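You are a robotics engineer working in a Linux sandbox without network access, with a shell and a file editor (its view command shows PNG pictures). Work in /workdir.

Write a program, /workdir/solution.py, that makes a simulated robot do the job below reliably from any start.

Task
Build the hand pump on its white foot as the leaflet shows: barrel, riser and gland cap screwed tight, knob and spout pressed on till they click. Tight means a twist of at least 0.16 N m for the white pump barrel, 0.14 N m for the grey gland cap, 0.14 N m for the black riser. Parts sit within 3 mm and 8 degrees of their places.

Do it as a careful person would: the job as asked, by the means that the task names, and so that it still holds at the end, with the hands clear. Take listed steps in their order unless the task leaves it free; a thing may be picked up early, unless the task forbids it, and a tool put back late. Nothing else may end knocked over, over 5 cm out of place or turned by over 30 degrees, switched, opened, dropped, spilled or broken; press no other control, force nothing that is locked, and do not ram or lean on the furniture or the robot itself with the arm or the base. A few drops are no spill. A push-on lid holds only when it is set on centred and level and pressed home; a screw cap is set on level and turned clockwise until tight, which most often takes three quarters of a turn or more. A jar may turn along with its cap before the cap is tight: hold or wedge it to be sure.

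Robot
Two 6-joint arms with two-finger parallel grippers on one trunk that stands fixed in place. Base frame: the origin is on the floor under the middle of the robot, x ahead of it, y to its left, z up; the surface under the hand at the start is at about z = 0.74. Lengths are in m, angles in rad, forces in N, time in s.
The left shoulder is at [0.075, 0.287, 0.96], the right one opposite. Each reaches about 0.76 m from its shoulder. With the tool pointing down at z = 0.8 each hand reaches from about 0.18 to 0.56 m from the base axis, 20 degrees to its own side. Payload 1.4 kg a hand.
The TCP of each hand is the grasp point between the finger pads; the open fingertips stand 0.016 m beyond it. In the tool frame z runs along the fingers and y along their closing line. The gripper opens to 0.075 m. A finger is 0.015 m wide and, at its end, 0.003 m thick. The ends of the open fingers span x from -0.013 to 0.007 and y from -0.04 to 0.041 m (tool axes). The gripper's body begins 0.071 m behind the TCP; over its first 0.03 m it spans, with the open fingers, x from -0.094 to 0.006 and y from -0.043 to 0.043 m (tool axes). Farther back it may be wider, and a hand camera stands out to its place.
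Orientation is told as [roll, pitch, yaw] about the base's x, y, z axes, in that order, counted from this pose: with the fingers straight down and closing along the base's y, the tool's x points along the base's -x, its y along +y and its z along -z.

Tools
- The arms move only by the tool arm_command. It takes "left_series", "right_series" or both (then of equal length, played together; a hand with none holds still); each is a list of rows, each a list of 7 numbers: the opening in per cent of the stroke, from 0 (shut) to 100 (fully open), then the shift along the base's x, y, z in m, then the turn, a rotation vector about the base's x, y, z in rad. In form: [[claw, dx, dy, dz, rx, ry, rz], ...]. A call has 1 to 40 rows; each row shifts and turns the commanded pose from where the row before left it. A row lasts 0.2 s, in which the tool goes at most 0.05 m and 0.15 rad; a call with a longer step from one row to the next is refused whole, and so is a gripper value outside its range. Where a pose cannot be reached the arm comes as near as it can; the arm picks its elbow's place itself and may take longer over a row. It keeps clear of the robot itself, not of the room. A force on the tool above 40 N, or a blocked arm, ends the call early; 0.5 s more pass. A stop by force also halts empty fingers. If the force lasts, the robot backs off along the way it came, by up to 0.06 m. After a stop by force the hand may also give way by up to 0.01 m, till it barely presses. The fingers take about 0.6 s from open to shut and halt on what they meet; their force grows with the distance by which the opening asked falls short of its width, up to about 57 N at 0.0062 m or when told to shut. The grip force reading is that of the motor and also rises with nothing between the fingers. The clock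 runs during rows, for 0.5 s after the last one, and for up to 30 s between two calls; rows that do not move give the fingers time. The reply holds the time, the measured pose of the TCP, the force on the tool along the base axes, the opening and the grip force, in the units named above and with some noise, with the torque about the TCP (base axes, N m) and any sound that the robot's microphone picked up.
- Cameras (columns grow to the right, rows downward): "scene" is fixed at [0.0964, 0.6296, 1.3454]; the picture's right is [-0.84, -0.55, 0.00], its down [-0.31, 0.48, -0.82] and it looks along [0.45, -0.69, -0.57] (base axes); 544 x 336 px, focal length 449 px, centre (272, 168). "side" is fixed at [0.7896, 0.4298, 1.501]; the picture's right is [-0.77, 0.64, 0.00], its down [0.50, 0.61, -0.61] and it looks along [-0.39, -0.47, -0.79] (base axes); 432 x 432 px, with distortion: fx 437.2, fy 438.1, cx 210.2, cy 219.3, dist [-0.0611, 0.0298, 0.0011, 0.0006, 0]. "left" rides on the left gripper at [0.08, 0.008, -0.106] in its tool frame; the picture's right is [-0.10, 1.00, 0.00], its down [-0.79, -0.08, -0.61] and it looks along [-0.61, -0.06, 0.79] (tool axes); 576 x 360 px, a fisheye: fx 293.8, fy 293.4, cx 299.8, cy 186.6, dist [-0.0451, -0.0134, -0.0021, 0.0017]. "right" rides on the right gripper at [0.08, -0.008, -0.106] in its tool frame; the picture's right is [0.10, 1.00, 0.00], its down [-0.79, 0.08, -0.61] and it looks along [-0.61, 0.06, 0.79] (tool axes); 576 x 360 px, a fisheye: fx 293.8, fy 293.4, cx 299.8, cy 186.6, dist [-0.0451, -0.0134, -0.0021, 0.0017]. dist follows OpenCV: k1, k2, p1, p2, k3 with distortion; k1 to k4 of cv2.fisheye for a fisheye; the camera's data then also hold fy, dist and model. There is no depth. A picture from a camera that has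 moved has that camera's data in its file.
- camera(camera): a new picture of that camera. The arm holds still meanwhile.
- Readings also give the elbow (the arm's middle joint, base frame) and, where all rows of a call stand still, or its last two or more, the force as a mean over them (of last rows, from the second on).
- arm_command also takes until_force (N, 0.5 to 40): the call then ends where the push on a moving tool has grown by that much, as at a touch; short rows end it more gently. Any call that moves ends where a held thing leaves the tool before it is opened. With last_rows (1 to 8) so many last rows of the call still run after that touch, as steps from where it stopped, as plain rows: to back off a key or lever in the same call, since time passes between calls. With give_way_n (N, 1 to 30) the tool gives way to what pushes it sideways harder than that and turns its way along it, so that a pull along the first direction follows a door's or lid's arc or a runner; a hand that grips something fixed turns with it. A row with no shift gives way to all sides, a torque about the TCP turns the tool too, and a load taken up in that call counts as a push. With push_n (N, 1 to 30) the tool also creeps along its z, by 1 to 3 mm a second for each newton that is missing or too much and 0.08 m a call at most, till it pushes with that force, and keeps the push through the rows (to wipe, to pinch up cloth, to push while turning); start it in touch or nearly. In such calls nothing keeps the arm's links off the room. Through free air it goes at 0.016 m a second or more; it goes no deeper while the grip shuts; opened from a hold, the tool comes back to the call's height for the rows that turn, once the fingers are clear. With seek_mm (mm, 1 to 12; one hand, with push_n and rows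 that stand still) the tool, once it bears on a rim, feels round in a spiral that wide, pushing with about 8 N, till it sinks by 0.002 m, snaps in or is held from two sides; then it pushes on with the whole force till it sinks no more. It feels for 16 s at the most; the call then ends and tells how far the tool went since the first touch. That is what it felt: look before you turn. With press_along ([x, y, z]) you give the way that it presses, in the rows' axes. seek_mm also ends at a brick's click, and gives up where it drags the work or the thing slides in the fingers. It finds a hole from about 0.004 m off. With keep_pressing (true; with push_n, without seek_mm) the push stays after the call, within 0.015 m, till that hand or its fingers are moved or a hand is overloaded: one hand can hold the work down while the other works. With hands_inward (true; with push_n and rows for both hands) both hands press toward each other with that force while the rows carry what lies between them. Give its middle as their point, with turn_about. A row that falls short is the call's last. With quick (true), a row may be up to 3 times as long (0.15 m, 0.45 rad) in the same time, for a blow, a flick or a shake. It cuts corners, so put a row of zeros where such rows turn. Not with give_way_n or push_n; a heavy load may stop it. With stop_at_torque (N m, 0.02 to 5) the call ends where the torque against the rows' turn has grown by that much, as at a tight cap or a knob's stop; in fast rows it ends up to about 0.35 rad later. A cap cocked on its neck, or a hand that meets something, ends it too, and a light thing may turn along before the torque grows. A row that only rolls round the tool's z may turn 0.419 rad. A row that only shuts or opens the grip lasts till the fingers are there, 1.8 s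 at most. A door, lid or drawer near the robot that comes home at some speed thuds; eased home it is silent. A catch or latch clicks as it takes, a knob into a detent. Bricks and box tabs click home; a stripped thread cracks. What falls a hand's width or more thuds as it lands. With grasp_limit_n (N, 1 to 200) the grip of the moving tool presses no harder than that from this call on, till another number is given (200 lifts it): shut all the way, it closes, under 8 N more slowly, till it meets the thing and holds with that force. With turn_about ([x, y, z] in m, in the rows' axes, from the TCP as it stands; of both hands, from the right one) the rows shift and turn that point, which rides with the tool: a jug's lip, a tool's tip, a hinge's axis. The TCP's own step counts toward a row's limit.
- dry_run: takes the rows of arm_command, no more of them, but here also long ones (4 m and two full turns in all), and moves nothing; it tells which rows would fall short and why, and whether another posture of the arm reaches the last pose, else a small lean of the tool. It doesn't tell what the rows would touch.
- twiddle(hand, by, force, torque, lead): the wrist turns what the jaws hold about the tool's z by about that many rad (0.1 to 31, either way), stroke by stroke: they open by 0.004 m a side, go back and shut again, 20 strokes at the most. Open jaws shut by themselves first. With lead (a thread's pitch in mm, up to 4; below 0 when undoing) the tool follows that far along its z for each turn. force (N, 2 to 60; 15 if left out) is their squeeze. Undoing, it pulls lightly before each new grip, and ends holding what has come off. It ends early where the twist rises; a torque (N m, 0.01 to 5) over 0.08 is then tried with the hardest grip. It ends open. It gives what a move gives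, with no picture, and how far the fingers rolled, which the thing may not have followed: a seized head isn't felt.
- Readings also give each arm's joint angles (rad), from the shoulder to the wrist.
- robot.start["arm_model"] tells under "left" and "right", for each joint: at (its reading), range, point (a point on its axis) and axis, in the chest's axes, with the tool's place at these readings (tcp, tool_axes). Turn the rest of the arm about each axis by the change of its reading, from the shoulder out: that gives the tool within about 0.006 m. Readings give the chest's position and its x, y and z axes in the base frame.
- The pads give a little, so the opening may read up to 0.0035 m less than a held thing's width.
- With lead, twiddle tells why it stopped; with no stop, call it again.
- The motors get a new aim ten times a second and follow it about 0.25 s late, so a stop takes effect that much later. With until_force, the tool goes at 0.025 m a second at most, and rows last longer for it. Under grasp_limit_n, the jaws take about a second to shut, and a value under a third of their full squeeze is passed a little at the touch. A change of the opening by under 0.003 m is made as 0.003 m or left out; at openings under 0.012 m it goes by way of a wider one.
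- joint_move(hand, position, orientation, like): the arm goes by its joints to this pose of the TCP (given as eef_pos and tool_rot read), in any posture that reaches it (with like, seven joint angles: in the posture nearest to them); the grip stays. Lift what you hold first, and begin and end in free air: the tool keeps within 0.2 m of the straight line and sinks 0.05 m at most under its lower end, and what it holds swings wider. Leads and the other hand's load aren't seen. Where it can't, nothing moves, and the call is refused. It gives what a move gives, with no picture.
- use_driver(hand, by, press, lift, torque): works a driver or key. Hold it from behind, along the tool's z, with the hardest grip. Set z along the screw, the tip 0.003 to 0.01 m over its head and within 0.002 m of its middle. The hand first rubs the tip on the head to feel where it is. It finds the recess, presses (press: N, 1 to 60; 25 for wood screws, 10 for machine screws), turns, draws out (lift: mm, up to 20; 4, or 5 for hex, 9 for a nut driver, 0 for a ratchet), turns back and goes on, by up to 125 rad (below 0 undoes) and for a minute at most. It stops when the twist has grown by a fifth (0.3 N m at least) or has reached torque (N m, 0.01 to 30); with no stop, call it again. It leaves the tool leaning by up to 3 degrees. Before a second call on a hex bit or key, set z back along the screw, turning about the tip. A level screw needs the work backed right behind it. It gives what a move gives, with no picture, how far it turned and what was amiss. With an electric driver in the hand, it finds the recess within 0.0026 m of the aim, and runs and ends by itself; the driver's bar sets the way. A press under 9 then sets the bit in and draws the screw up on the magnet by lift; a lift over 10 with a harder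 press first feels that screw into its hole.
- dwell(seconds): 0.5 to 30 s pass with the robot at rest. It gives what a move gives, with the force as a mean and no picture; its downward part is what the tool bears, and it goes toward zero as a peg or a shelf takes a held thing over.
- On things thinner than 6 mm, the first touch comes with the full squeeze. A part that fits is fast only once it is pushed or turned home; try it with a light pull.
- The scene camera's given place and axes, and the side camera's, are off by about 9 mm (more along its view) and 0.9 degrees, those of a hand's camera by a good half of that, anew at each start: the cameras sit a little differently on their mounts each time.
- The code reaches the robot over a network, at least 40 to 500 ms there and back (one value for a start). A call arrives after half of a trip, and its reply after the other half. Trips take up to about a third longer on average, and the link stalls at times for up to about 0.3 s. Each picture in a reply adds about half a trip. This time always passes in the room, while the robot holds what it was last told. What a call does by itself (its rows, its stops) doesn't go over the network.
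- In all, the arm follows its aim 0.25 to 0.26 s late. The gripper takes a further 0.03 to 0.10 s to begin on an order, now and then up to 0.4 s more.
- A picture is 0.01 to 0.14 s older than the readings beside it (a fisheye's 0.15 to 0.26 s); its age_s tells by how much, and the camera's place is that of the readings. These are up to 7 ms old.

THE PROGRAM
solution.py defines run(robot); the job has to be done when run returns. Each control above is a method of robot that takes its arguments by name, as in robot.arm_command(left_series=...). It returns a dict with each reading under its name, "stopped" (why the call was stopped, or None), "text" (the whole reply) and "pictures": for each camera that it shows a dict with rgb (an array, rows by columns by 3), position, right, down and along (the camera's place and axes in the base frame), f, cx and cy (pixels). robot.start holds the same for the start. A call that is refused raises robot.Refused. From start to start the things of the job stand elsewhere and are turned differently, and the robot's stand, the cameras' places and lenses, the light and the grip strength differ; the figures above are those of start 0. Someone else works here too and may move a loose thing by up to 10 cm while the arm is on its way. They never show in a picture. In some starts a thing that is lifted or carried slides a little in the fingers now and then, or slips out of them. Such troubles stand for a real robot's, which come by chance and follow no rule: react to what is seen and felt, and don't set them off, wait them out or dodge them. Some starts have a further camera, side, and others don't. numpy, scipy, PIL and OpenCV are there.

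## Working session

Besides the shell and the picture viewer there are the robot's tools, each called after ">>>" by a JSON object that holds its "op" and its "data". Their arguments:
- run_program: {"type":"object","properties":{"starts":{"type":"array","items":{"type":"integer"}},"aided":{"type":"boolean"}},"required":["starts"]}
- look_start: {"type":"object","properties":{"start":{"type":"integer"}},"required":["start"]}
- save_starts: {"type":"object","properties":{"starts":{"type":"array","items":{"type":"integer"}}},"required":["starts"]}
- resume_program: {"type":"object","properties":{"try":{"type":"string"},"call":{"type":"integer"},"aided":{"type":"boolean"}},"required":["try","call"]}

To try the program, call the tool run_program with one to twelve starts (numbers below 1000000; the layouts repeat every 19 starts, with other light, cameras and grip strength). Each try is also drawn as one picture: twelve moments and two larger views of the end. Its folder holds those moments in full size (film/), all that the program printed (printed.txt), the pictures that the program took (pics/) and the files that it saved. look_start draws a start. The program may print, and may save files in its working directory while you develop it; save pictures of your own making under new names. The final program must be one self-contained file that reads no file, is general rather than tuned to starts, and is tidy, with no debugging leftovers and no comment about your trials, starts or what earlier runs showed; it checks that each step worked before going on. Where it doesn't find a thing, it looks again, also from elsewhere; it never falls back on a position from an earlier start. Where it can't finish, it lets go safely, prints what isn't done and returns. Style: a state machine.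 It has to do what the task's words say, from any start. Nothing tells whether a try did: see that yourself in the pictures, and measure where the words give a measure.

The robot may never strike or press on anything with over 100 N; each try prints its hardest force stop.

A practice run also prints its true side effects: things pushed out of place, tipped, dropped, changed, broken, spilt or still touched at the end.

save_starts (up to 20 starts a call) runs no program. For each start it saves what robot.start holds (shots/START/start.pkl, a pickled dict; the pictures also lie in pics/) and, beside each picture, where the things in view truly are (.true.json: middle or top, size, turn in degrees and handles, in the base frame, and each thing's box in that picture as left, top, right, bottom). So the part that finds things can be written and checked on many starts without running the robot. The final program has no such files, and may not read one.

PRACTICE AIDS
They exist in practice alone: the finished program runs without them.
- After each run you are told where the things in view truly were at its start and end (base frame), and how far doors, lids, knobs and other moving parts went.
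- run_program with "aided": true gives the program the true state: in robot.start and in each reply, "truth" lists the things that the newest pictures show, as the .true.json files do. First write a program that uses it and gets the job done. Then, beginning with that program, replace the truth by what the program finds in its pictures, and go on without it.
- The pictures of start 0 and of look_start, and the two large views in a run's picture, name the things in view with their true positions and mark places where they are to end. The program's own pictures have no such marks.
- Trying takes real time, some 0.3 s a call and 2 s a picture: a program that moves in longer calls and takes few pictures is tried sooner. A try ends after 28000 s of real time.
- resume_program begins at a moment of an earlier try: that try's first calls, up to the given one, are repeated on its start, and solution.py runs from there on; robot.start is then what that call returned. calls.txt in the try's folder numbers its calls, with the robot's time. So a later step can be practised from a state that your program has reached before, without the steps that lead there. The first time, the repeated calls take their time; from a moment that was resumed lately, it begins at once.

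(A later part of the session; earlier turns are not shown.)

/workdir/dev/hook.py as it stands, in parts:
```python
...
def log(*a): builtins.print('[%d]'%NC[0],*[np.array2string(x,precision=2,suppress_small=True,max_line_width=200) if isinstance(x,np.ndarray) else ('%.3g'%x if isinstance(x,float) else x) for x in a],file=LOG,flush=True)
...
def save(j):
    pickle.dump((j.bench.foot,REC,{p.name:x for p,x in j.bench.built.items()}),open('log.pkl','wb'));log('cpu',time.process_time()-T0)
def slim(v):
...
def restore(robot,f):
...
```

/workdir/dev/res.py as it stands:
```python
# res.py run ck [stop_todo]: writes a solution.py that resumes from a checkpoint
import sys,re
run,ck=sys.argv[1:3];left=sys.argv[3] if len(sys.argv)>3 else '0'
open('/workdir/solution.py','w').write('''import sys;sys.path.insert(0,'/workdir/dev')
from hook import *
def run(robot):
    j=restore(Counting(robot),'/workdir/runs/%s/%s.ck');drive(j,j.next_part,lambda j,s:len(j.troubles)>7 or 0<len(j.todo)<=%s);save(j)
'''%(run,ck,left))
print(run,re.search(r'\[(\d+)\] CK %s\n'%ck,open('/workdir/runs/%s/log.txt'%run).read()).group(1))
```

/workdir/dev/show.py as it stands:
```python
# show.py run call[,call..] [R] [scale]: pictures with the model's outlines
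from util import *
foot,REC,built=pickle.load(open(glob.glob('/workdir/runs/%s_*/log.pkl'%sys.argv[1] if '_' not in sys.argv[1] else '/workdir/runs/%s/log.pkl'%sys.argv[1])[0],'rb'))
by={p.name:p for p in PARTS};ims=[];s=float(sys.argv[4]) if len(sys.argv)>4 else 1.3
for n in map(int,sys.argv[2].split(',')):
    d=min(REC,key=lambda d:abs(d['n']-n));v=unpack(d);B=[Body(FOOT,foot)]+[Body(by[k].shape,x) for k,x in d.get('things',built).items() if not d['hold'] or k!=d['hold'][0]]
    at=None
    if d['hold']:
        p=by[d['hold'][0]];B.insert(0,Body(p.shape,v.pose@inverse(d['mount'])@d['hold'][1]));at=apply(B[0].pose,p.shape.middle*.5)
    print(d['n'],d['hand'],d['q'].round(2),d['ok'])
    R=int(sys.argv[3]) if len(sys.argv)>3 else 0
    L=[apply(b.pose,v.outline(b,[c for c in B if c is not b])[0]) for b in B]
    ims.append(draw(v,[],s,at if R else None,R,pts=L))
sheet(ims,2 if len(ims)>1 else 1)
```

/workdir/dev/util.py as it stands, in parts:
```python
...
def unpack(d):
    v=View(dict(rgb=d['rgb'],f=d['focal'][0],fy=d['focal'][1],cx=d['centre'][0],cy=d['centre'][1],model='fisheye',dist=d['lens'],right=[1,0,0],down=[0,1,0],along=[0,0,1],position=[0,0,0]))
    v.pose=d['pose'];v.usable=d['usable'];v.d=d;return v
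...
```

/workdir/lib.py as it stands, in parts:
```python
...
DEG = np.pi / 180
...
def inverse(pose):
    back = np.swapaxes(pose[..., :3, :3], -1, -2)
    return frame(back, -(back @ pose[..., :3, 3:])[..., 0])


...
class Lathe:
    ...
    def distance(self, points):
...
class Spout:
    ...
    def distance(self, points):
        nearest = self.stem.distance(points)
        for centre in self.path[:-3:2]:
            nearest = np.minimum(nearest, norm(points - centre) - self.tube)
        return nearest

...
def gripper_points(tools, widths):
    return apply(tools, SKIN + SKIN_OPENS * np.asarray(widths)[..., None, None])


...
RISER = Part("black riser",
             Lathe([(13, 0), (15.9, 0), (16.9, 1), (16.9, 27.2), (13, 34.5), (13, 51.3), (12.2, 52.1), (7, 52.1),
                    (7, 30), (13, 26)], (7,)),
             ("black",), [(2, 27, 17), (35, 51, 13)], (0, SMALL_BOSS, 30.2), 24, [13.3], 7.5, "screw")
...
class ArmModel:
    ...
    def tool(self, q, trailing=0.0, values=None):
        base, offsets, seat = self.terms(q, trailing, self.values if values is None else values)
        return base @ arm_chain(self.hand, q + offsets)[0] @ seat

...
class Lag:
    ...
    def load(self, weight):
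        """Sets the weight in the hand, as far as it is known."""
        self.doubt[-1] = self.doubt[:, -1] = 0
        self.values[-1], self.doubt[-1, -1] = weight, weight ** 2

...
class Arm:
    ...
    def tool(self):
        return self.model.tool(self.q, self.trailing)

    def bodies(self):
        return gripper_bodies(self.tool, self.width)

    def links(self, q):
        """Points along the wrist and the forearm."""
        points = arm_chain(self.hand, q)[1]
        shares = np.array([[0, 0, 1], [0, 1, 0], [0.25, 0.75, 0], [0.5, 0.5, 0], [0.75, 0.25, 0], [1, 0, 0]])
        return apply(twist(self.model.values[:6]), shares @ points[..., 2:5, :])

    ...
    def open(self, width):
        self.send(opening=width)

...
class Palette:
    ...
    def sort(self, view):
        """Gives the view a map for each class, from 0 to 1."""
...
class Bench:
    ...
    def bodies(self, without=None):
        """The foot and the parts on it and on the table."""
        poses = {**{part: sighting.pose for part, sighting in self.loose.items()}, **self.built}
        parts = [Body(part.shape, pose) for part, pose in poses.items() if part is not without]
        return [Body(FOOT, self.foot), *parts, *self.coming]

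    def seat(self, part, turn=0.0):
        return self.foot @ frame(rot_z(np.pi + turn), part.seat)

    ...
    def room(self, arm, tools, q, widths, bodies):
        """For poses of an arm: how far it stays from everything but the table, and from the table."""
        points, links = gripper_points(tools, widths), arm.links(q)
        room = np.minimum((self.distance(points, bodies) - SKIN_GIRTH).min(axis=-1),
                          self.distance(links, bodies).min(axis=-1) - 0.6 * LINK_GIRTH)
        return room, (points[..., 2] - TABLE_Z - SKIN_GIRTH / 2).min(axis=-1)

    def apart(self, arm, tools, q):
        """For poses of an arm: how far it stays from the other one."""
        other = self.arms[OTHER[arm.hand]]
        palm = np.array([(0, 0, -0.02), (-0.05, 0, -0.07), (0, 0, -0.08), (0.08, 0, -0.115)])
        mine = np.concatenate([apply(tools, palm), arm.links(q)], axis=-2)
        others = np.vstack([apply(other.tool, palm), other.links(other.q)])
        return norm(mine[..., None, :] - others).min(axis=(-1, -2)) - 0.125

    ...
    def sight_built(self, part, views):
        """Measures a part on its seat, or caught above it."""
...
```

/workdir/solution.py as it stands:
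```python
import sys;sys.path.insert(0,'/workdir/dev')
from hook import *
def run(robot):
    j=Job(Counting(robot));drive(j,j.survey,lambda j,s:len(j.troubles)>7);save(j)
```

```bash
cd /workdir; python dev/sm.py 032; cat runs/032_start9/printed.txt | tail -5; ls runs/032_start7 runs/032_start8 runs/032_start9; free -g
```

```text
032_start10 .75 .82 .73 .81 .68 .68 .68 .52 .52 #0 [61 no free way for the arm] [61 no free way for the arm] [61 no free way for the arm] [61 no free way for the arm] [61 no free way for the arm] [61 no free way for the arm] [61 no free way for the arm] [61 no free way for the arm] END todo 9
032_start11 .75 .83 .80 .83 .78 .64 .64 .55 .62 #0 p1 #1 p1 #2 p1 #3a #3b #3c #3d #3e #3f [134 it is no longer there] hunt:barrel 0.78 p1 s12 #4 dn p1 s12 #5 p1 #6 p2 s12 #7 p1 *snap #8 p3 [731 it isn't home] swivel s1 [751 it isn't home] swivel s1 [766 it isn't home] swivel s1 [778 it isn't home] END todo 0
032_start12 .75 .73 .82 .82 .82 .74 .68 .65 .54 #0 p1 #1 dn p1 #2 p1 #3a #3b #3c #3d #3e #3f p2 s12 #4 p1 s12 #5 p1 #6 p3 s12 #7 p1 *snap #8 dn p2 [723 it isn't home] *snap [736 it isn't home] *pop p16 [836 it doesn't go in] put_back <843 STOP time: 2148.0 left> hunt:False False [908 it wasn't found] <928 STOP time: 2438.5 left> <930 STOP time: 2440.7 left> <974 STOP time: 2582.8 left> [975 it found no way there; nothi] <990 STOP time: 2633.7 left> hunt:spout 0.47 [1058 no grasp takes it to its pla] hunt:False False [1112 it wasn't found] <1154 STOP time: 3200.6 left> <1156 STOP time: 3202.6 left> <1158 STOP time: 3204.6 left> <1160 STOP time: 3207.3 left> <1167 STOP time: 3223.3 left> <1169 STOP time: 3225.4 left> [1170 it found no way there; nothi] END todo 1
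032_start13 
032_start14 .71 .83 .77 .80 .72 .67 .72 .61 #0 [61 no free way for the arm] p1 #1 p1 #2 p1 #3a hunt:spout 0.48 #3b #3c #3d #3e #3f p1 s12 #4 p1 s18 [569 it isn't home] s18 [776 it isn't home] s18 [982 it isn't home] s18 [1189 it isn't home] s18 [1395 it isn't home] s18 [1601 it isn't home] s18 [1808 it isn't home] s18 [2015 it isn't home] END todo 5
032_start15 .75 .83 .78 .81 .80 .73 .65 .65 #0 p1 #1 p1 #2 p1 #3a <163 STOP time: 442.9 left_> <165 STOP time: 444.9 left_> <167 STOP time: 447.1 left_> <169 STOP time: 449.2 left_> <171 STOP time: 452.0 left_> <173 STOP time: 454.1 left_> <175 STOP time: 456.2 left_> <177 STOP time: 458.4 left_> <179 STOP time: 460.7 left_> <181 STOP time: 462.7 left_> <183 STOP time: 464.7 left_> <185 STOP time: 466.7 left_> <187 STOP time: 469.0 left_> <189 STOP time: 471.0 left_> <191 STOP time: 473.1 left_> <193 STOP time: 475.4 left_> <195 STOP time: 478.4 left_> <197 STOP time: 480.4 left_> <199 STOP time: 482.4 left_> <201 STOP time: 484.3 left_> <203 STOP time: 486.4 left_> <205 STOP time: 488.3 left_> <207 STOP time: 490.3 left_> <209 STOP time: 492.2 left_> <211 STOP time: 494.6 left_> <213 STOP time: 496.6 left_> <215 STOP time: 498.7 left_> <217 STOP time: 500.7 left_> <219 STOP time: 503.3 left_> <221 STOP time: 505.3 left_> <223 STOP time: 507.3 left_> <225 STOP time: 509.2 left_> <227 STOP time: 511.4 left_> <229 STOP time: 513.4 left_> <231 STOP time: 515.4 left_> <233 STOP time: 517.3 left_> <235 STOP time: 519.6 left_> <237 STOP time: 521.5 left_> <239 STOP time: 523.5 left_> <241 STOP time: 525.5 left_> <243 STOP time: 527.9 left_> <245 STOP time: 529.9 left_> <247 STOP time: 531.9 left_> <249 STOP time: 533.8 left_> <251 STOP time: 536.4 left_> <253 STOP time: 538.4 left_> <255 STOP time: 540.6 left_> <257 STOP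 time: 542.6 left_> <259 STOP time: 544.6 left_> <261 STOP time: 546.6 left_> <263 STOP time: 548.6 left_> <265 STOP time: 550.6 left_> <267 STOP time: 552.8 left_> <269 STOP time: 554.8 left_> <271 STOP time: 556.8 left_> <273 STOP time: 558.8 left_> hunt:spout 0.48 #3b #3c #3d #3e #3f [277 it is no longer there] hunt:barrel 0.80 p1 s12 #4 p1 s12 #5 p1 #6 p4 s12 #7 p1 *snap #8 dn [843 it is no longer there] <878 STOP time: 2142.7 left> hunt:spout 0.46 [926 the fingers met something] [934 the fingers met something] [942 the fingers met something] [953 the fingers didn't get round] p1 [983 it isn't home] swivel s1 [996 it isn't home] swivel s1 [1009 it isn't home] END todo 1
032_start16 .74 .83 .74 .82 .72 .72 .66 .67 .53 #0 p1 #1 p1 #2 p1 #3a #3b #3c #3d #3e #3f dn p1 s12 #4 p4 s12 #5 p1 #6 p4 s12 #7 p2 b b *snap #8 p3 [729 it isn't home] *snap END todo 0
032_start17 .75 .81 .81 .83 .79 .70 .67 .69 #0 p1 #1 p1 #2 p1 #3a hunt:spout 0.51 #3b #3c #3d #3e #3f p1 s12 #4 p1 s12 #5 p1 #6 p2 s12 #7 p1 *snap #8 <668 STOP time: 1752.8 left> [669 the arm was stopped on its w] <673 STOP time: 1766.2 left> [674 the fingers met something] <682 STOP time: 1790.6 left> <684 STOP time: 1792.9 left> <686 STOP time: 1795.1 left> <688 STOP time: 1797.3 left> [689 the fingers met something] <692 STOP time: 1804.1 left> <694 STOP time: 1811.5 left> [695 the arm was stopped on its w] <699 STOP time: 1833.6 left> [700 the fingers met something] <704 STOP time: 1850.1 left> [705 the arm was stopped on its w] <706 STOP time: 1860.7 left> [707 the arm was stopped on its w] <711 STOP time: 1879.2 left> [712 the fingers met something] END todo 1
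032_start18 .80 .85 .76 .83 .74 .65 .61 .68 .51 #0 [66 the fingers missed it] [71 it is no longer there] hunt:strainer 0.76 p1 #1 p1 #2 p1 #3a #3b #3c #3d #3e #3f p1 s12 #4 dn p4 s12 #5 p1 #6 p2 s12 #7 p1 *snap #8 p1 [739 it isn't home] swivel s1 [752 it isn't home] swivel s1 [766 it isn't home] END todo 0
032_start7 
032_start8 
032_start9 
runs/032_start7:
log.txt
pics
printed.txt
solution.py

runs/032_start8:
log.txt
pics
printed.txt
solution.py

runs/032_start9:
calls.txt
film
film.png
log.txt
pics
printed.txt
solution.py
               total        used        free      shared  buff/cache   available
Mem:               3           0           3           0           0           3
Swap:              0           0           0
```

```bash
cd /workdir && cat runs/032_start{7,8,13,9}/log.txt | cut -c1-200; ls runs/032_start7/pics | wc -l; ls runs/032_start13/pics | wc -l; grep -m2 STOP runs/032_start15/log.txt; sed -n '/CK 8/,$p' runs/032_start11/log.txt | grep -v settle | cut -c1-130 | tail -42; grep -B3 -A22 -m1 "SCREW riser" runs/032_start14/log.txt | cut -c1-140
```

```text
[0] SURVEY None 
[0] SURVEY None 
[0] SURVEY None 
[0] SURVEY None 
68
68
[163]   STOP time: 442.9 left_eef_pos: [0.3021, 0.3745, 0.9875] left_tool_rot: [0.012, 0.018, 0.004] left_force: [-1.3, -0.3, -1.5] left_torque: [-0.02, 0.02, -0.02] left_gripper_width: 0.0388 left_finger_force: 0.0 left_joint angles: [-0.246, 0.101, 0.0, 1.691, 1.363, 1.587, -0.243] left_elbow: [0.1048, 0.3111,
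[165]   STOP time: 444.9 left_eef_pos: [0.3022, 0.3746, 0.9876] left_tool_rot: [0.012, 0.018, 0.004] left_force: [-1.2, -1.0, -1.0] left_torque: [-0.04, 0.04, -0.02] left_gripper_width: 0.0388 left_finger_force: 0.0 left_joint angles: [-0.246, 0.101, 0.0, 1.691, 1.363, 1.587, -0.243] left_elbow: [0.1048, 0.3111,
[731]   built 0.63 248 [ 0.4  1.1 67. ] [ 0.  -1.8] yaw -91
[731] NOTE it isn't home
[731] SWIVEL spout 
[737]   straight [-1.6 -1.3 -1.7]
[737]   stroke right tilt 32 arc -102 w 12 op 35 z 120
[738]   grip 28 10.9 25.4
[745]    tw 8 5 8 4 3 5 10
[748]   straight [-0.8  9.4 -1. ]
[748] VERIFY spout 
[749]   built 0.53 140 [-0.4 -0.3 80.3] [ 0.4 -1.3] yaw 178
[751]   built 0.60 268 [ 1.8  1.2 66.6] [-1.1 -2.9] yaw -175
[751] NOTE it isn't home
[751] SWIVEL spout 
[758]   stroke left tilt 21 arc -6 w 12 op 35 z 120
[759]   grip 28 10.9 24.8
[760]    tw 1
[763] VERIFY spout 
[764]   built 0.61 113 [ 0.8 -0.1 68.1] [-2.  -1.5] yaw -173
[766]   built 0.61 265 [ 0.8  0.1 68.1] [-2.1 -1.5] yaw -173
[766] NOTE it isn't home
[766] SWIVEL spout 
[770]   straight [ 0.4 -3.2  0.8]
[770]   stroke left tilt 22 arc -9 w 12 op 35 z 121
[771]   grip 28 10.9 25.1
[772]    tw 6
[775]   straight [ 1.6  3.2 -2.2]
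[775] VERIFY spout 
[776]   built 0.54 85 [ 0.9  1.4 69.1] [-2.8 -2.8] yaw 172
[778]   built 0.60 245 [ 0.5  0.6 67.4] [-2.2 -1.3] yaw 177
[778] NOTE it isn't home
[778] PRESS spout 
[782]   straight [-2.4 -3.  -0.5]
[782]   stroke left tilt 20 arc -1 w 12 op 35 z 121
[783]   grip 200 10.5 50.8
[784]   push 10  [-1.1  0.1 12. ]
[787]   straight [ 1.9  1.2 -1.5]
[787] VERIFY spout 
[788]   built 0.58 98 [ 1.8  0.4 66.6] [-2.  -0.4] yaw 178
[790]   built 0.64 249 [ 1.4  0.6 67.1] [-1.8 -0.5] yaw 178
[790] FINISH spout 
[791] END todo 0
[791] cpu 181
[357]   in [ 0.6  1.5 40.2] [ 0.4 -0.2]
[359]   push 4 [ 0.1 -0.2 34.1] [0.3 0.9] [2.7 0.7 1.8]
[362]   straight [-1.6  3.1  0.5]
[362] SCREW riser 
[367]   settle [-0.1 -1.3  0.4] 
[368]   stroke left tilt 10 arc -105 w 34 op 48 z 59
[375]    tw 6 2 2 3 6 1 7
[384]    tw 5 2 3 1 4 3 6
[395]    tw 1 3 6 7 4 8 3
[406]    tw 7 3 3 4 7 5 3
[417]    tw 8 5 2 5 3 10 6
[428]    tw 2 6 7 6 2 4 3
[439]    tw 6 6 4 6 5 6 6
[450]    tw 5 5 3 2 4 3 1
[461]    tw 6 6 3 5 1 5 3
[472]    tw 4 0 1 8 2 6 2
[483]    tw 7 0 7 1 5 4 6
[494]    tw 5 6 2 8 0 7 5
[505]    tw 5 10 5 7 3 6 1
[516]    tw 0 4 5 1 6 -2 -1
[527]    tw 0 3 7 0 1 3 5
[538]    tw 0 4 8 4 8 3 5
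[549]    tw 4 6 3 1 1 7 4
[560]    tw 6 7 3 6 4 2 4
[566] VERIFY riser 
[567]   built 0.79 134 [-0.5 -0.2 31.3] [ 0.3 -0.1] yaw 180
```

```bash
cd /workdir && sed -n '/CK 4/,/SCREW riser/p' runs/032_start14/log.txt | cut -c1-130; grep -h "built" runs/032_start14/log.txt | tail -5; for f in runs/03[02]_start*/log.txt; do echo $f $(grep -B3 "SCREW riser" $f | grep push | head -1 | cut -c1-60) $(sed -n '/SCREW riser/,/CK 5/p' $f | grep built | head -2 | tail -1); done; python dev/show.py 032_start14 367,569 60 3
```

```text
[342] CK 4
[342] APPROACH riser  |r t-70 z39 ->seat
[347]   settle [-1.3  0.5  0.2] 
[351]   grip 28 25.8 23.6
[353]   hold 0.627 [-7.7  0.4  6.5 -0.6  2.9  0.2] foot True
[353] SET_IN riser  |r t66 z48 ->seat
[355]   hold 0.635 [ 0.3 -0.  -0.5  0.1  0.5  0.1] foot True
[355]   lowest 8
[356]   settle [-0.2 -0.3  3.3] [ 0.1  0.1 51.7] [ 0.4 -0.9]
[357]   in [ 0.6  1.5 40.2] [ 0.4 -0.2]
[359]   push 4 [ 0.1 -0.2 34.1] [0.3 0.9] [2.7 0.7 1.8]
[362]   straight [-1.6  3.1  0.5]
[362] SCREW riser 
[1601]   built 0.78 262 [-0.5 -0.1 29.9] [ 0.6 -0.1] yaw -180
[1806]   built 0.77 133 [-0.3 -0.1 30.3] [ 0.1 -0.1] yaw 180
[1808]   built 0.77 260 [-0.4 -0.1 30.5] [0.2 0.1] yaw -180
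[2013]   built 0.77 135 [-0.2 -0.2 28.6] [0.5 0.1] yaw -175
[2015]   built 0.76 261 [-0.3 -0.2 29.1] [0.5 0.1] yaw -176
runs/030_start1/log.txt
runs/030_start2/log.txt
runs/030_start3/log.txt [327] push 4 [-1.5 0.5 37. ] [0.2 0.2] [-0.7 -1.9 7.8] [466] built 0.79 256 [-0. 0.1 28.8] [ 0.4 -0.1] yaw -179
runs/030_start4/log.txt [357] push 4 [-1.3 0.3 36.9] [0.1 0.2] [-0.1 -1.1 5.2] [504] built 0.80 242 [-0.2 -0.2 29.9] [ 0.2 -0.1] yaw -180
runs/030_start5/log.txt
runs/030_start6/log.txt [343] push 4 [ 0.3 1.3 36.6] [ 0.3 -0.4] [3.7 1.5 0.9] [485] built 0.76 265 [-0.4 0.4 31.4] [0.4 0.2] yaw 180
runs/032_start10/log.txt
runs/032_start11/log.txt [334] push 4 [-0.6 0.5 37.6] [ 0.1 -0.1] [-1.2 -1.8 5.6] [476] built 0.77 222 [-0. 0.3 30.8] [ 0. -0.] yaw 180
runs/032_start12/log.txt [331] push 4 [ 1.1 -0.2 35.5] [-0.4 -0.1] [-0.2 2.2 3.3] [471] built 0.80 264 [-0.4 0.1 30.5] [0.4 0.2] yaw -177
runs/032_start13/log.txt
runs/032_start14/log.txt [359] push 4 [ 0.1 -0.2 34.1] [0.3 0.9] [2.7 0.7 1.8] [569] built 0.78 261 [-0.5 -0.1 30.2] [ 0.4 -0.1] yaw 180
runs/032_start15/log.txt [464] push 4 [-2.7 1.7 38.9] [ 0. -0.1] [ 2.6 -2.6 2.6] [605] built 0.76 214 [-0.2 0.2 30.3] [0.5 0.1] yaw -180
runs/032_start16/log.txt [331] push 4 [-1.2 -0.2 37.7] [0.2 0.5] [-2.8 2.3 6. ] [470] built 0.77 252 [-0.3 -0.3 30.7] [ 0.3 -0.2] yaw 176
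runs/032_start17/log.txt [313] push 4 [-0.3 0.3 36.3] [ 0.2 -0. ] [-0.8 0.4 5.2] [454] built 0.79 241 [-0.3 -0.2 31.3] [ 0.2 -0.3] yaw -180
runs/032_start18/log.txt [356] push 4 [-0.6 0.3 37.5] [-0.2 0.1] [-0.6 -0.3 0.7] [497] built 0.71 221 [-0.2 0.2 30.4] [ 0.4 -0.1] yaw 180
runs/032_start7/log.txt
runs/032_start8/log.txt
runs/032_start9/log.txt
365 left [0.57 0.97 0.86 1.15 1.73 0.89] True
569 left [ 0.46  0.71  1.28  0.73  1.16 -0.15] True
```

View /workdir/runs/032_start14/film.png

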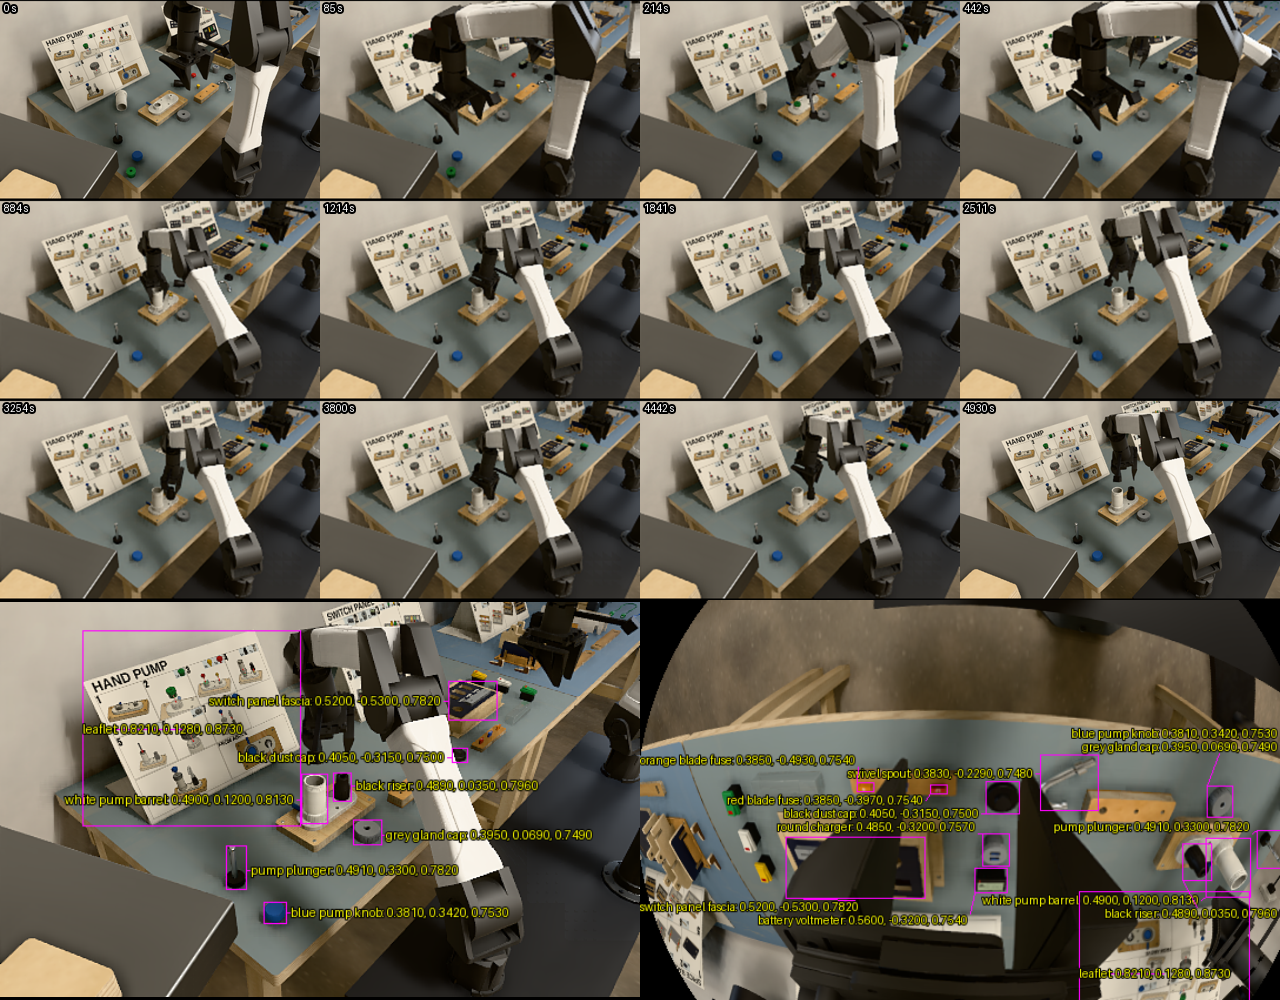

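```bash
cd /workdir && cat > dev/t.py <<'EOF'
import os;os.chdir('/tmp')
from hook import *
for run,ns in (('032_start14',(353,355,365,567,569)),('032_start16',(337,))):
  j=restore(None,'/workdir/runs/%s/4.ck'%run);b=j.bench;del b.loose[RISER]
  foot,REC,built=pickle.load(open('/workdir/runs/%s/log.pkl'%run,'rb'))
  for n in ns[-3:]:
    d=min(REC,key=lambda d:abs(d['n']-n));v=unpack(d);b.palettes[d['hand']].sort(v);v.doubt=d['doubt'];v.blockers=[]
    b.built[RISER]=b.seat(RISER);r=b.sight_built(RISER,[v]);p=inverse(b.foot)@r.pose;print(run,d['n'],r.merit,r.count,(p[:3,3]*1e3).round(1),(p[:2,2]/DEG).round(1))
EOF
python dev/t.py; python dev/show.py 032_start14 353,355,365,569 80 2.2
```

```text
032_start14 365 0.2385162238578519 134 [  0.  -45.2  34.2] [0. 0.]
032_start14 567 0.7927205250645982 134 [ -0.5 -45.4  31.3] [ 0.3 -0.1]
032_start14 569 0.7640290595533171 127 [ -0.3 -45.1  30.2] [0.2 0.1]
032_start16 337 0.7692531849105599 126 [ -0.  -45.4  38.9] [ 0.3 -0.2]
353 right [ 0.3   0.77  1.5   0.38  1.24 -0.11] True
355 right [0.33 1.14 1.11 0.74 0.39 1.68] True
365 left [0.57 0.97 0.86 1.15 1.73 0.89] True
569 left [ 0.46  0.71  1.28  0.73  1.16 -0.15] True
```

View /workdir/v/a.png

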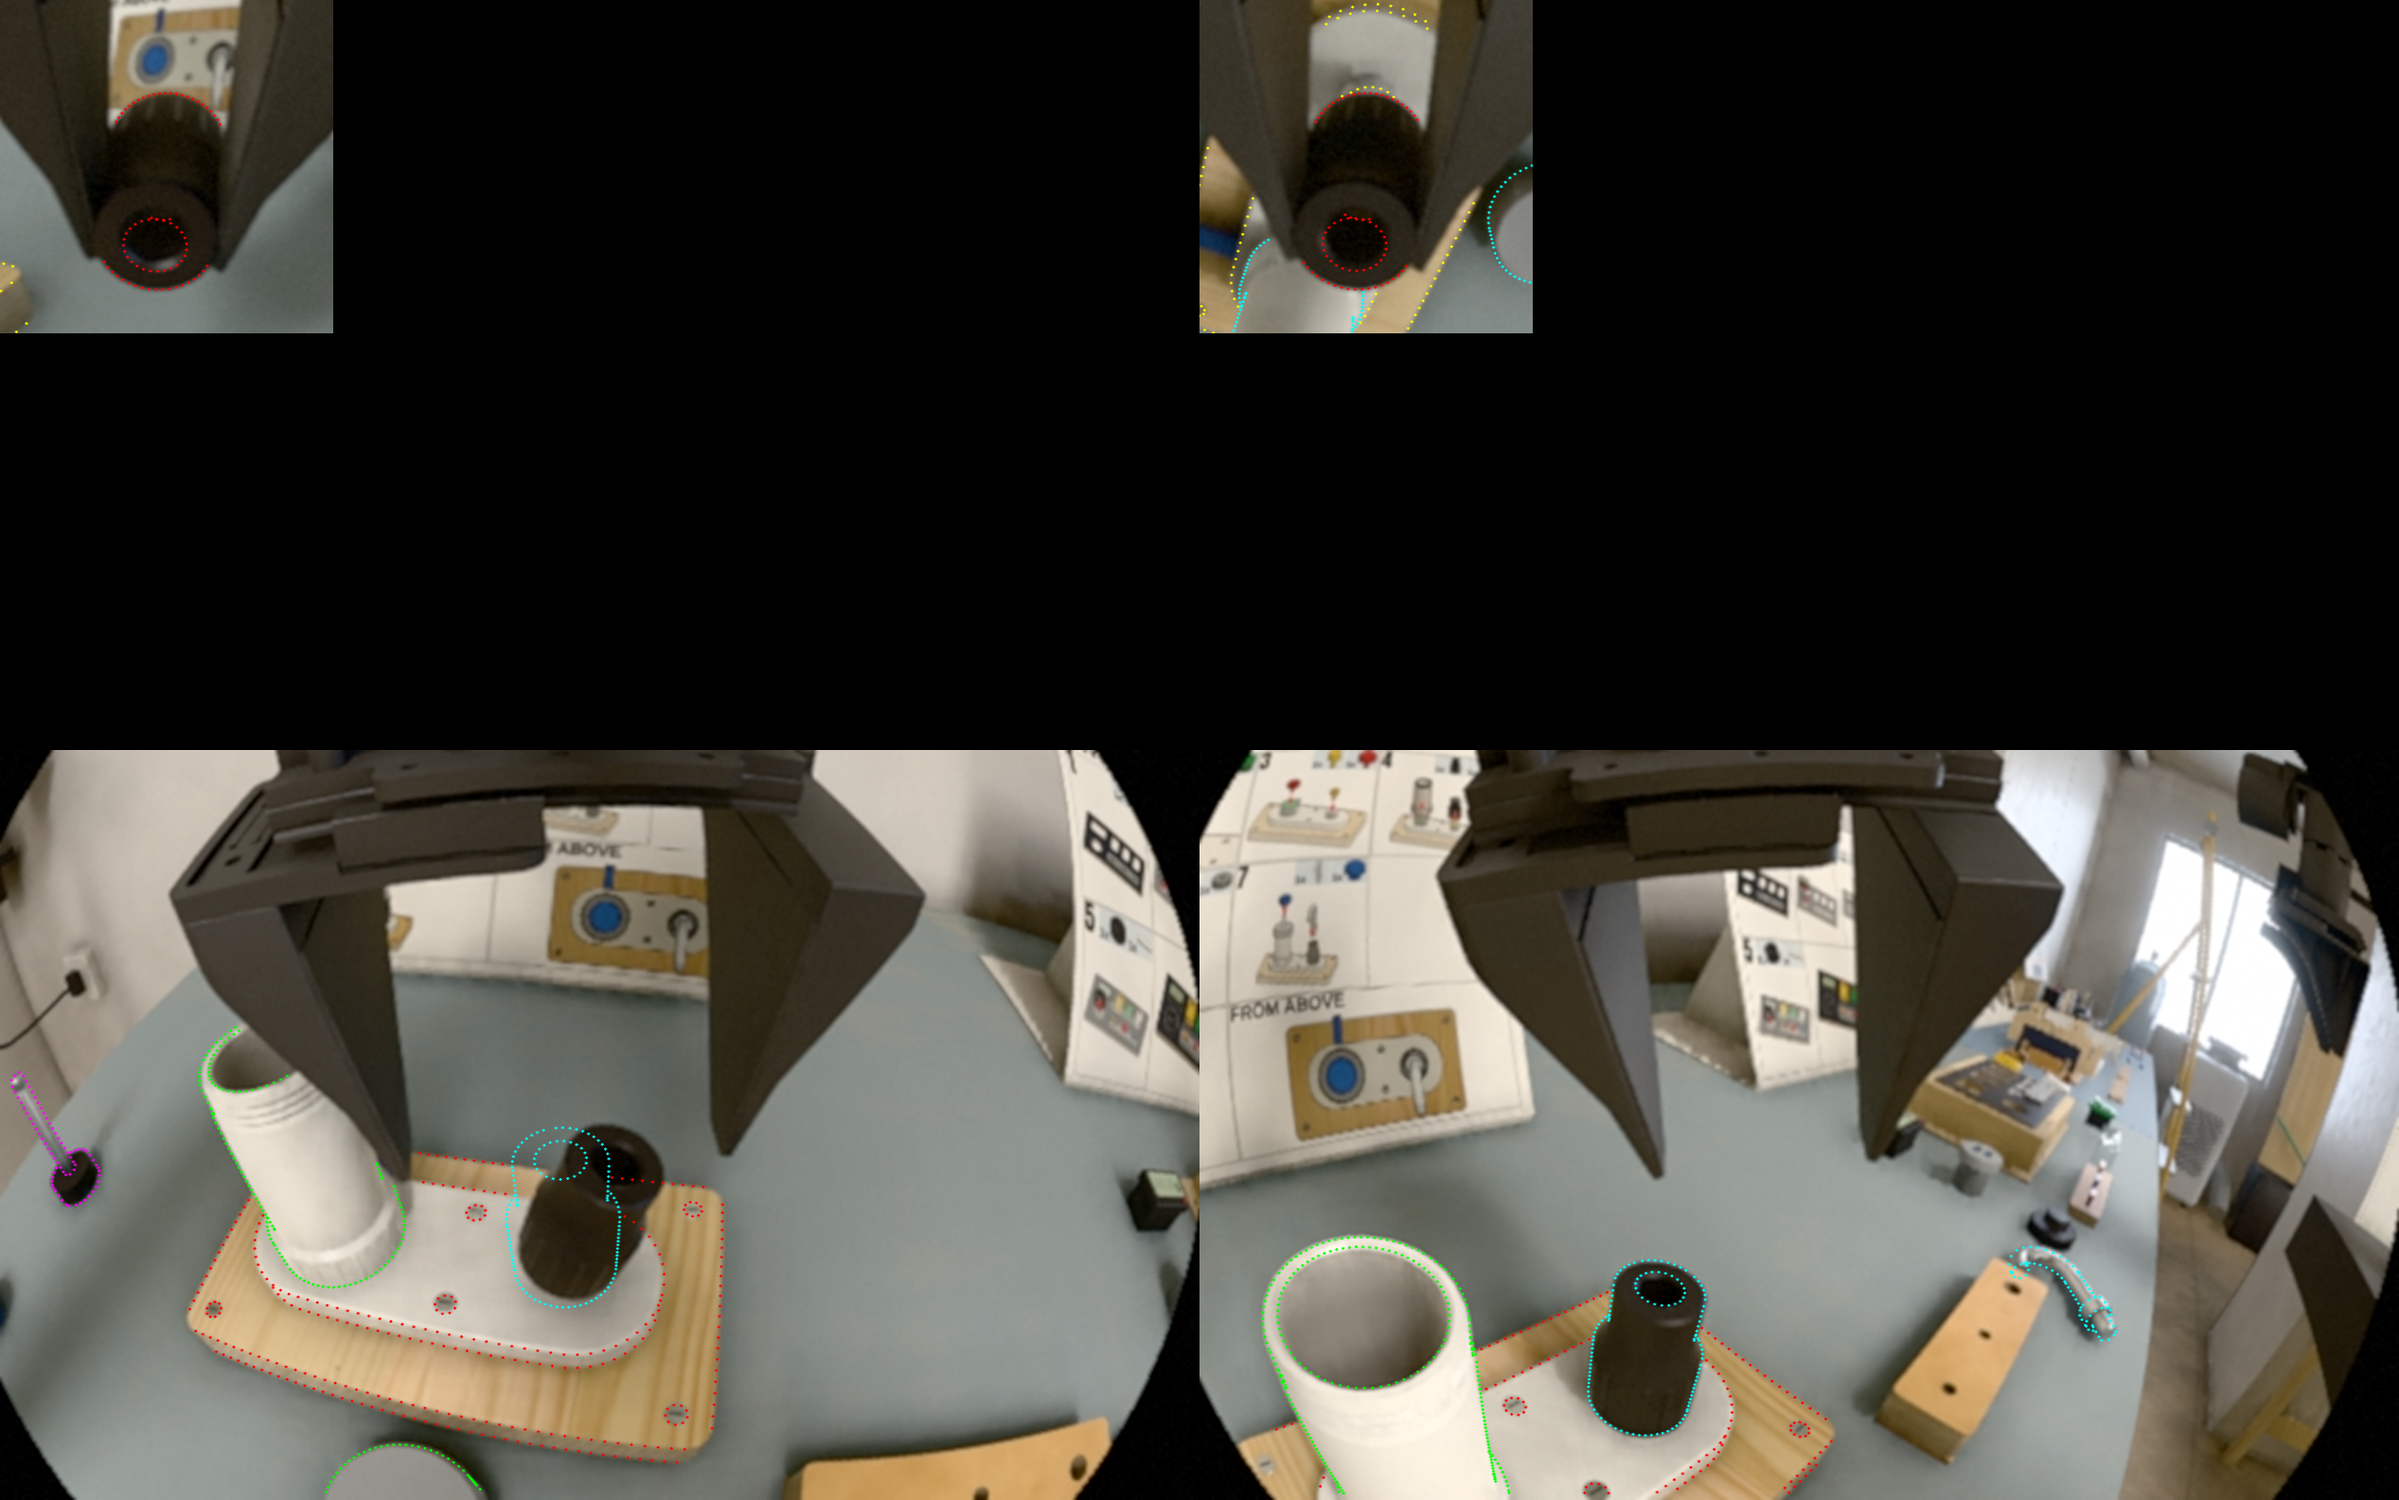

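```bash
cd /workdir && sed -i "s/r\['text'\]\[:300\].replace('\\\\n',' '))/[l[:260] for l in r['text'].split('\\\\n') if 'reach' in l])/" dev/hook.py && grep -n "STOP'" dev/hook.py && grep "CK 3a" runs/032_start15/log.txt; sed -n '/CK 8/,/pop/p' runs/032_start12/log.txt | grep -v settle | cut -c1-130 | tail -28; sed -n '/CK 8/,$p' runs/032_start17/log.txt | cut -c1-100 | head -12; cat > dev/t.py <<'EOF'
import os;os.chdir('/tmp')
from hook import *
for run in ('032_start10','032_start14'):
  j=restore(None,'/workdir/runs/%s/0.ck'%run);b=j.bench
  for h,a in b.arms.items():
    q=a.q[None];T=a.model.tool(q);print(run,h,a.q.round(2),a.tool[:3,3].round(3),'room',np.round(b.room(a,T,q,.075,b.bodies()),3).ravel(),'apart',b.apart(a,T,q))
    pts=gripper_points(T,.075)[0];d=b.distance(pts,b.bodies());print('   ',pts[d.argmin()],d.min(),b.distance(a.links(q),b.bodies()).round(3))
EOF
python dev/t.py; grep APPROACH runs/032_start10/log.txt | head -3
```

```text
21:            if r.get('stopped') or 'out of reach' in r['text']: log('  STOP',r.get('stopped') or [l[:260] for l in r['text'].split('\n') if 'reach' in l])
[127] CK 3a
[707]   opening [0.02 0.07]
[711]   push 4 [-0.5  1.  79.7] [0.3 0. ] [1.4 1.2 0.2]
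[711]   in [-0.5  1.  79.7] [0.3 0. ]
[714]   push 4 [-0.7  1.1 78.8] [-0.3  0.2] [3.3 2.  1.7]
[714]   in [-0.7  1.1 78.8] [-0.3  0.2]
[716]   push 4 [-0.7  2.4 66.3] [0.3 0.1] [-1.2 -1.3  2.7]
[719]   straight [-0.9  2.7 -2.2]
[719] VERIFY spout 
[720]   built 0.67 125 [ 1.  -0.2 65.9] [-1.1 -0.4] yaw 178
[723]   built 0.67 273 [ 0.9  0.3 67.8] [-1.6 -0.5] yaw -180
[723] NOTE it isn't home
[723] PRESS spout 
[728]   straight [-2.3  0.6 -2.9]
[728]   stroke left tilt 10 arc -1 w 12 op 35 z 115
[729]   grip 200 17 54.8
[730]   SOUND heard: snap
[730]   push 10  [ 0.4 -0.4 12.9]
[733]   straight [ 1.6  3.7 -2.8]
[733] VERIFY spout 
[734]   built 0.67 128 [-0.  -0.5 68.5] [-0.4  0.5] yaw -168
[736]   built 0.67 274 [-0.1 -0.1 67.8] [-0.   0.3] yaw -169
[736] NOTE it isn't home
[736] APPROACH spout  |l t10 z31 ->seat
[744]   grip 28 10.9 25.9
[745]   straight [  0.1   1.1 -27.5]
[746]   hold 0.633 [ 2.6 -0.5 13.3  0.1 -1.7 -0.3] foot True
[746] SET_IN spout  |l t8 z43 ->seat
[747]   SOUND heard: pop
[666] CK 8
[666] APPROACH spout  |r t60 z38 ->seat
[668]   STOP time: 1752.8 left_eef_pos: [0.3015, 0.3697, 0.9851] left_tool_rot: [-0.023, 0.04, 0.003
[669] TROUBLE the arm was stopped on its way
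[669] RECOVER spout 
[669] APPROACH spout  |r t70 z51 ->seat
[673]   STOP time: 1766.2 left_eef_pos: [0.3012, 0.3697, 0.9842] left_tool_rot: [-0.023, 0.042, 0.00
[674]   straight [-7.  -1.2 14. ]
[674] TROUBLE the fingers met something
[674] RECOVER spout 
[677] APPROACH spout  |r t60 z38 ->seat
[682]   STOP time: 1790.6 left_eef_pos: [0.301, 0.3695, 0.9833] left_tool_rot: [-0.025, 0.045, 0.002
032_start10 left [-0.22  0.11  1.7   1.37  1.59 -0.22] [0.282 0.371 0.99 ] room [0.004 0.234] apart [0.3387]
    [0.2932 0.409  0.9793] 0.004000000052154064 [[0.082 0.082 0.082 0.082 0.082 0.082]]
032_start10 right [ 0.57  0.4   1.53  1.3   1.66 -0.42] [ 0.323 -0.161  0.944] room [0.057 0.185] apart [0.3387]
    [ 0.2952 -0.1366  0.9254] 0.082 [[0.082 0.082 0.082 0.082 0.082 0.082]]
032_start14 left [-0.26  0.04  1.75  1.33  1.61 -0.27] [0.279 0.369 0.99 ] room [0.047 0.234] apart [0.1468]
    [0.2905 0.4079 0.9795] 0.04747726801037788 [[0.082 0.082 0.082 0.082 0.082 0.082]]
032_start14 right [ 0.98  0.97  0.83  1.41  1.64 -0.58] [0.348 0.031 0.882] room [0.056 0.124] apart [0.1467]
    [0.3849 0.0374 0.865 ] 0.056144456538468696 [[0.082 0.082 0.082 0.082 0.082 0.082]]
[60] APPROACH strainer  |l t30 z14 ->seat
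[61] APPROACH strainer  |l t50 z16 ->seat
[61] APPROACH strainer  |l t30 z14 ->seat
```

```bash
cd /workdir && sed -n '/CK 8/,/SET_IN/p' runs/032_start15/log.txt | grep -v settle | cut -c1-110 | head -40; python dev/show.py 032_start15 843,925 0 1.1; sed -i "s/log('cpu',time.process_time()-T0)/log('cpu',time.process_time()-T0,'rss',__import__('resource').getrusage(0).ru_maxrss>>10)/" dev/hook.py; python dev/res.py 032_start17 8; sed -i 's/>7/>0/' solution.py
```

```text
[820] CK 8
[820] APPROACH spout  |r t90 z40 ->93(0.42,-0.21) |r t90 z50 ->seat
[829]   straight [1.6 1.5 2.7]
[830]   straight [1.2 1.4 1.8]
[831]   grip 28 10.8 28.6
[833]   hold 0.653 [-0.9 -0.5  1.9 -0.5 -1.3  1.1] foot False
[833] SET_DOWN spout  |r t89 z39 ->93(0.44,-0.30) |r t90 z50 ->seat
[835]   hold 0.584 [-0.4  0.   0.2  0.4 -0.6  0.6] foot False
[836]   straight [  7.7 -12.6  24. ]
[841] APPROACH spout  |r t90 z50 ->seat
[843] TROUBLE it is no longer there
[843] RECOVER spout 
[878]   STOP time: 2142.7 left_eef_pos: [0.2949, 0.3724, 0.9883] left_tool_rot: [0.0, 0.024, -0.007] left_forc
[921]   hunt spout 0.46 [ 491.22 -285.3   747.94]
[921] APPROACH spout  |r t90 z47 ->seat
[926]   straight [ 0.1  5.7 12.6]
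[926] TROUBLE the fingers met something
[926] RECOVER spout 
[929]   straight [-0.9 -3.  -1.8]
[929] APPROACH spout  |r t90 z47 ->seat
[934]   straight [ 3.6  5.8 12.1]
[934] TROUBLE the fingers met something
[934] RECOVER spout 
[937]   straight [-0.6 -3.1 -2.2]
[937] APPROACH spout  |r t90 z47 ->seat
[942]   straight [-1.   4.5 13. ]
[942] TROUBLE the fingers met something
[942] RECOVER spout 
[945]   straight [-0.3 -2.8 -1.9]
[945] APPROACH spout  |r t80 z36 ->seat
[950]   straight [-1.7 -0.3  4.5]
[952]   straight [-15.7 -20.3  22. ]
[953]   straight [-13.4 -20.7  21. ]
[953] TROUBLE the fingers didn't get round it
[953] RECOVER spout 
[956] APPROACH spout  |r t90 z58 ->seat
[964]   straight [0.1 0.7 3.6]
[965]   straight [0.  0.7 3.6]
[966]   grip 28 10.8 26.3
[967]   straight [-0.2 -2.1 -2.5]
843 right [ 0.1   0.91  1.16  1.08  1.61 -0.36] True
924 right [ 0.17  0.92  1.18  1.05  1.86 -0.05] False
032_start17 666
```

View /workdir/v/a.png

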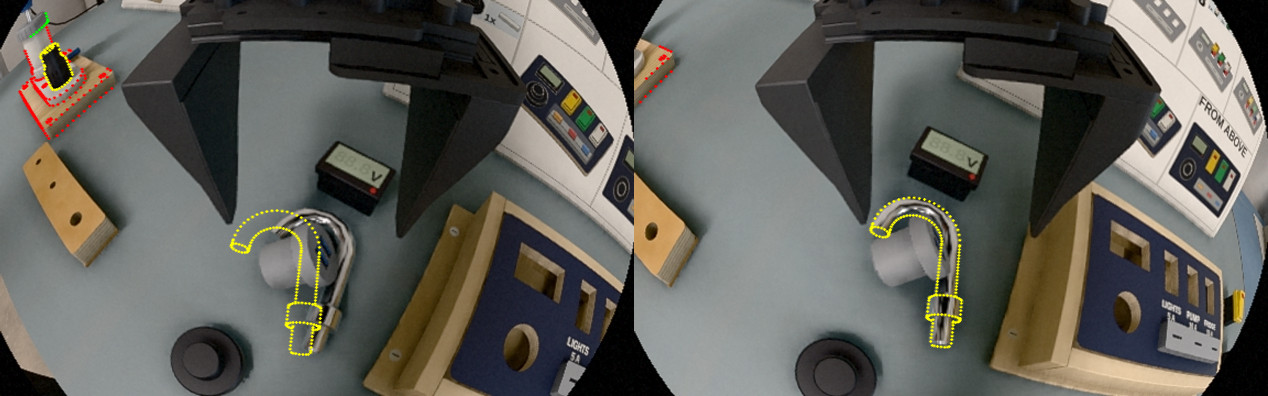

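>>> {"op": "resume_program", "data": {"try": "032_start17", "call": 666}}

```text
start 17: the program ran to its end; ended at 1753 s after 3 calls; force stops 0; side effects: none; picture: runs/033_start17/film.png
truly, at the start (base frame, m): green strainer middle [0.376, 0.023, 0.751], turned 49.0 degrees; red inlet valve middle [0.378, -0.145, 0.751], turned 141.0 degrees; yellow outlet valve middle [0.5, -0.168, 0.751], turned -163.0 degrees; pump plunger middle [0.569, 0.213, 0.782], turned -42.0 degrees; white pump barrel middle [0.397, 0.141, 0.764], turned 147.0 degrees; black riser middle [0.512, -0.263, 0.757], turned -166.0 degrees; grey gland cap middle [0.456, 0.243, 0.749], turned -149.0 degrees; blue pump knob middle [0.529, 0.147, 0.753], turned 165.0 degrees; swivel spout middle [0.329, -0.331, 0.748], turned 180.0 degrees; black dust cap middle [0.405, -0.415, 0.75], turned -90.0 degrees; round charger middle [0.485, -0.42, 0.757], turned -90.0 degrees; red blade fuse middle [0.385, -0.497, 0.754], turned -90.0 degrees
truly, at the end (base frame, m): green strainer middle [0.49, 0.02, 0.781], turned 60.0 degrees; red inlet valve middle [0.489, 0.02, 0.79], turned 154.0 degrees; yellow outlet valve middle [0.49, -0.065, 0.782], turned 136.0 degrees; pump plunger middle [0.491, 0.02, 0.853], turned -60.0 degrees; white pump barrel middle [0.49, 0.02, 0.813], turned -105.0 degrees; black riser middle [0.49, -0.065, 0.796], turned -90.0 degrees; grey gland cap middle [0.49, 0.02, 0.852], turned 180.0 degrees; blue pump knob middle [0.491, 0.02, 0.896], turned 149.0 degrees; swivel spout middle [0.329, -0.331, 0.748], turned 180.0 degrees; black dust cap middle [0.405, -0.415, 0.75], turned -90.0 degrees; red blade fuse middle [0.385, -0.497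, 0.754], turned -90.0 degrees; round charger middle [0.485, -0.42, 0.757], turned -90.0 degrees; blue blade fuse middle [0.385, -0.545, 0.754], turned -90.0 degrees; battery voltmeter middle [0.56, -0.42, 0.754], turned -90.0 degrees; orange blade fuse middle [0.385, -0.593, 0.754], turned -90.0 degrees; switch panel fascia middle [0.52, -0.63, 0.782], turned -90.0 degrees
```

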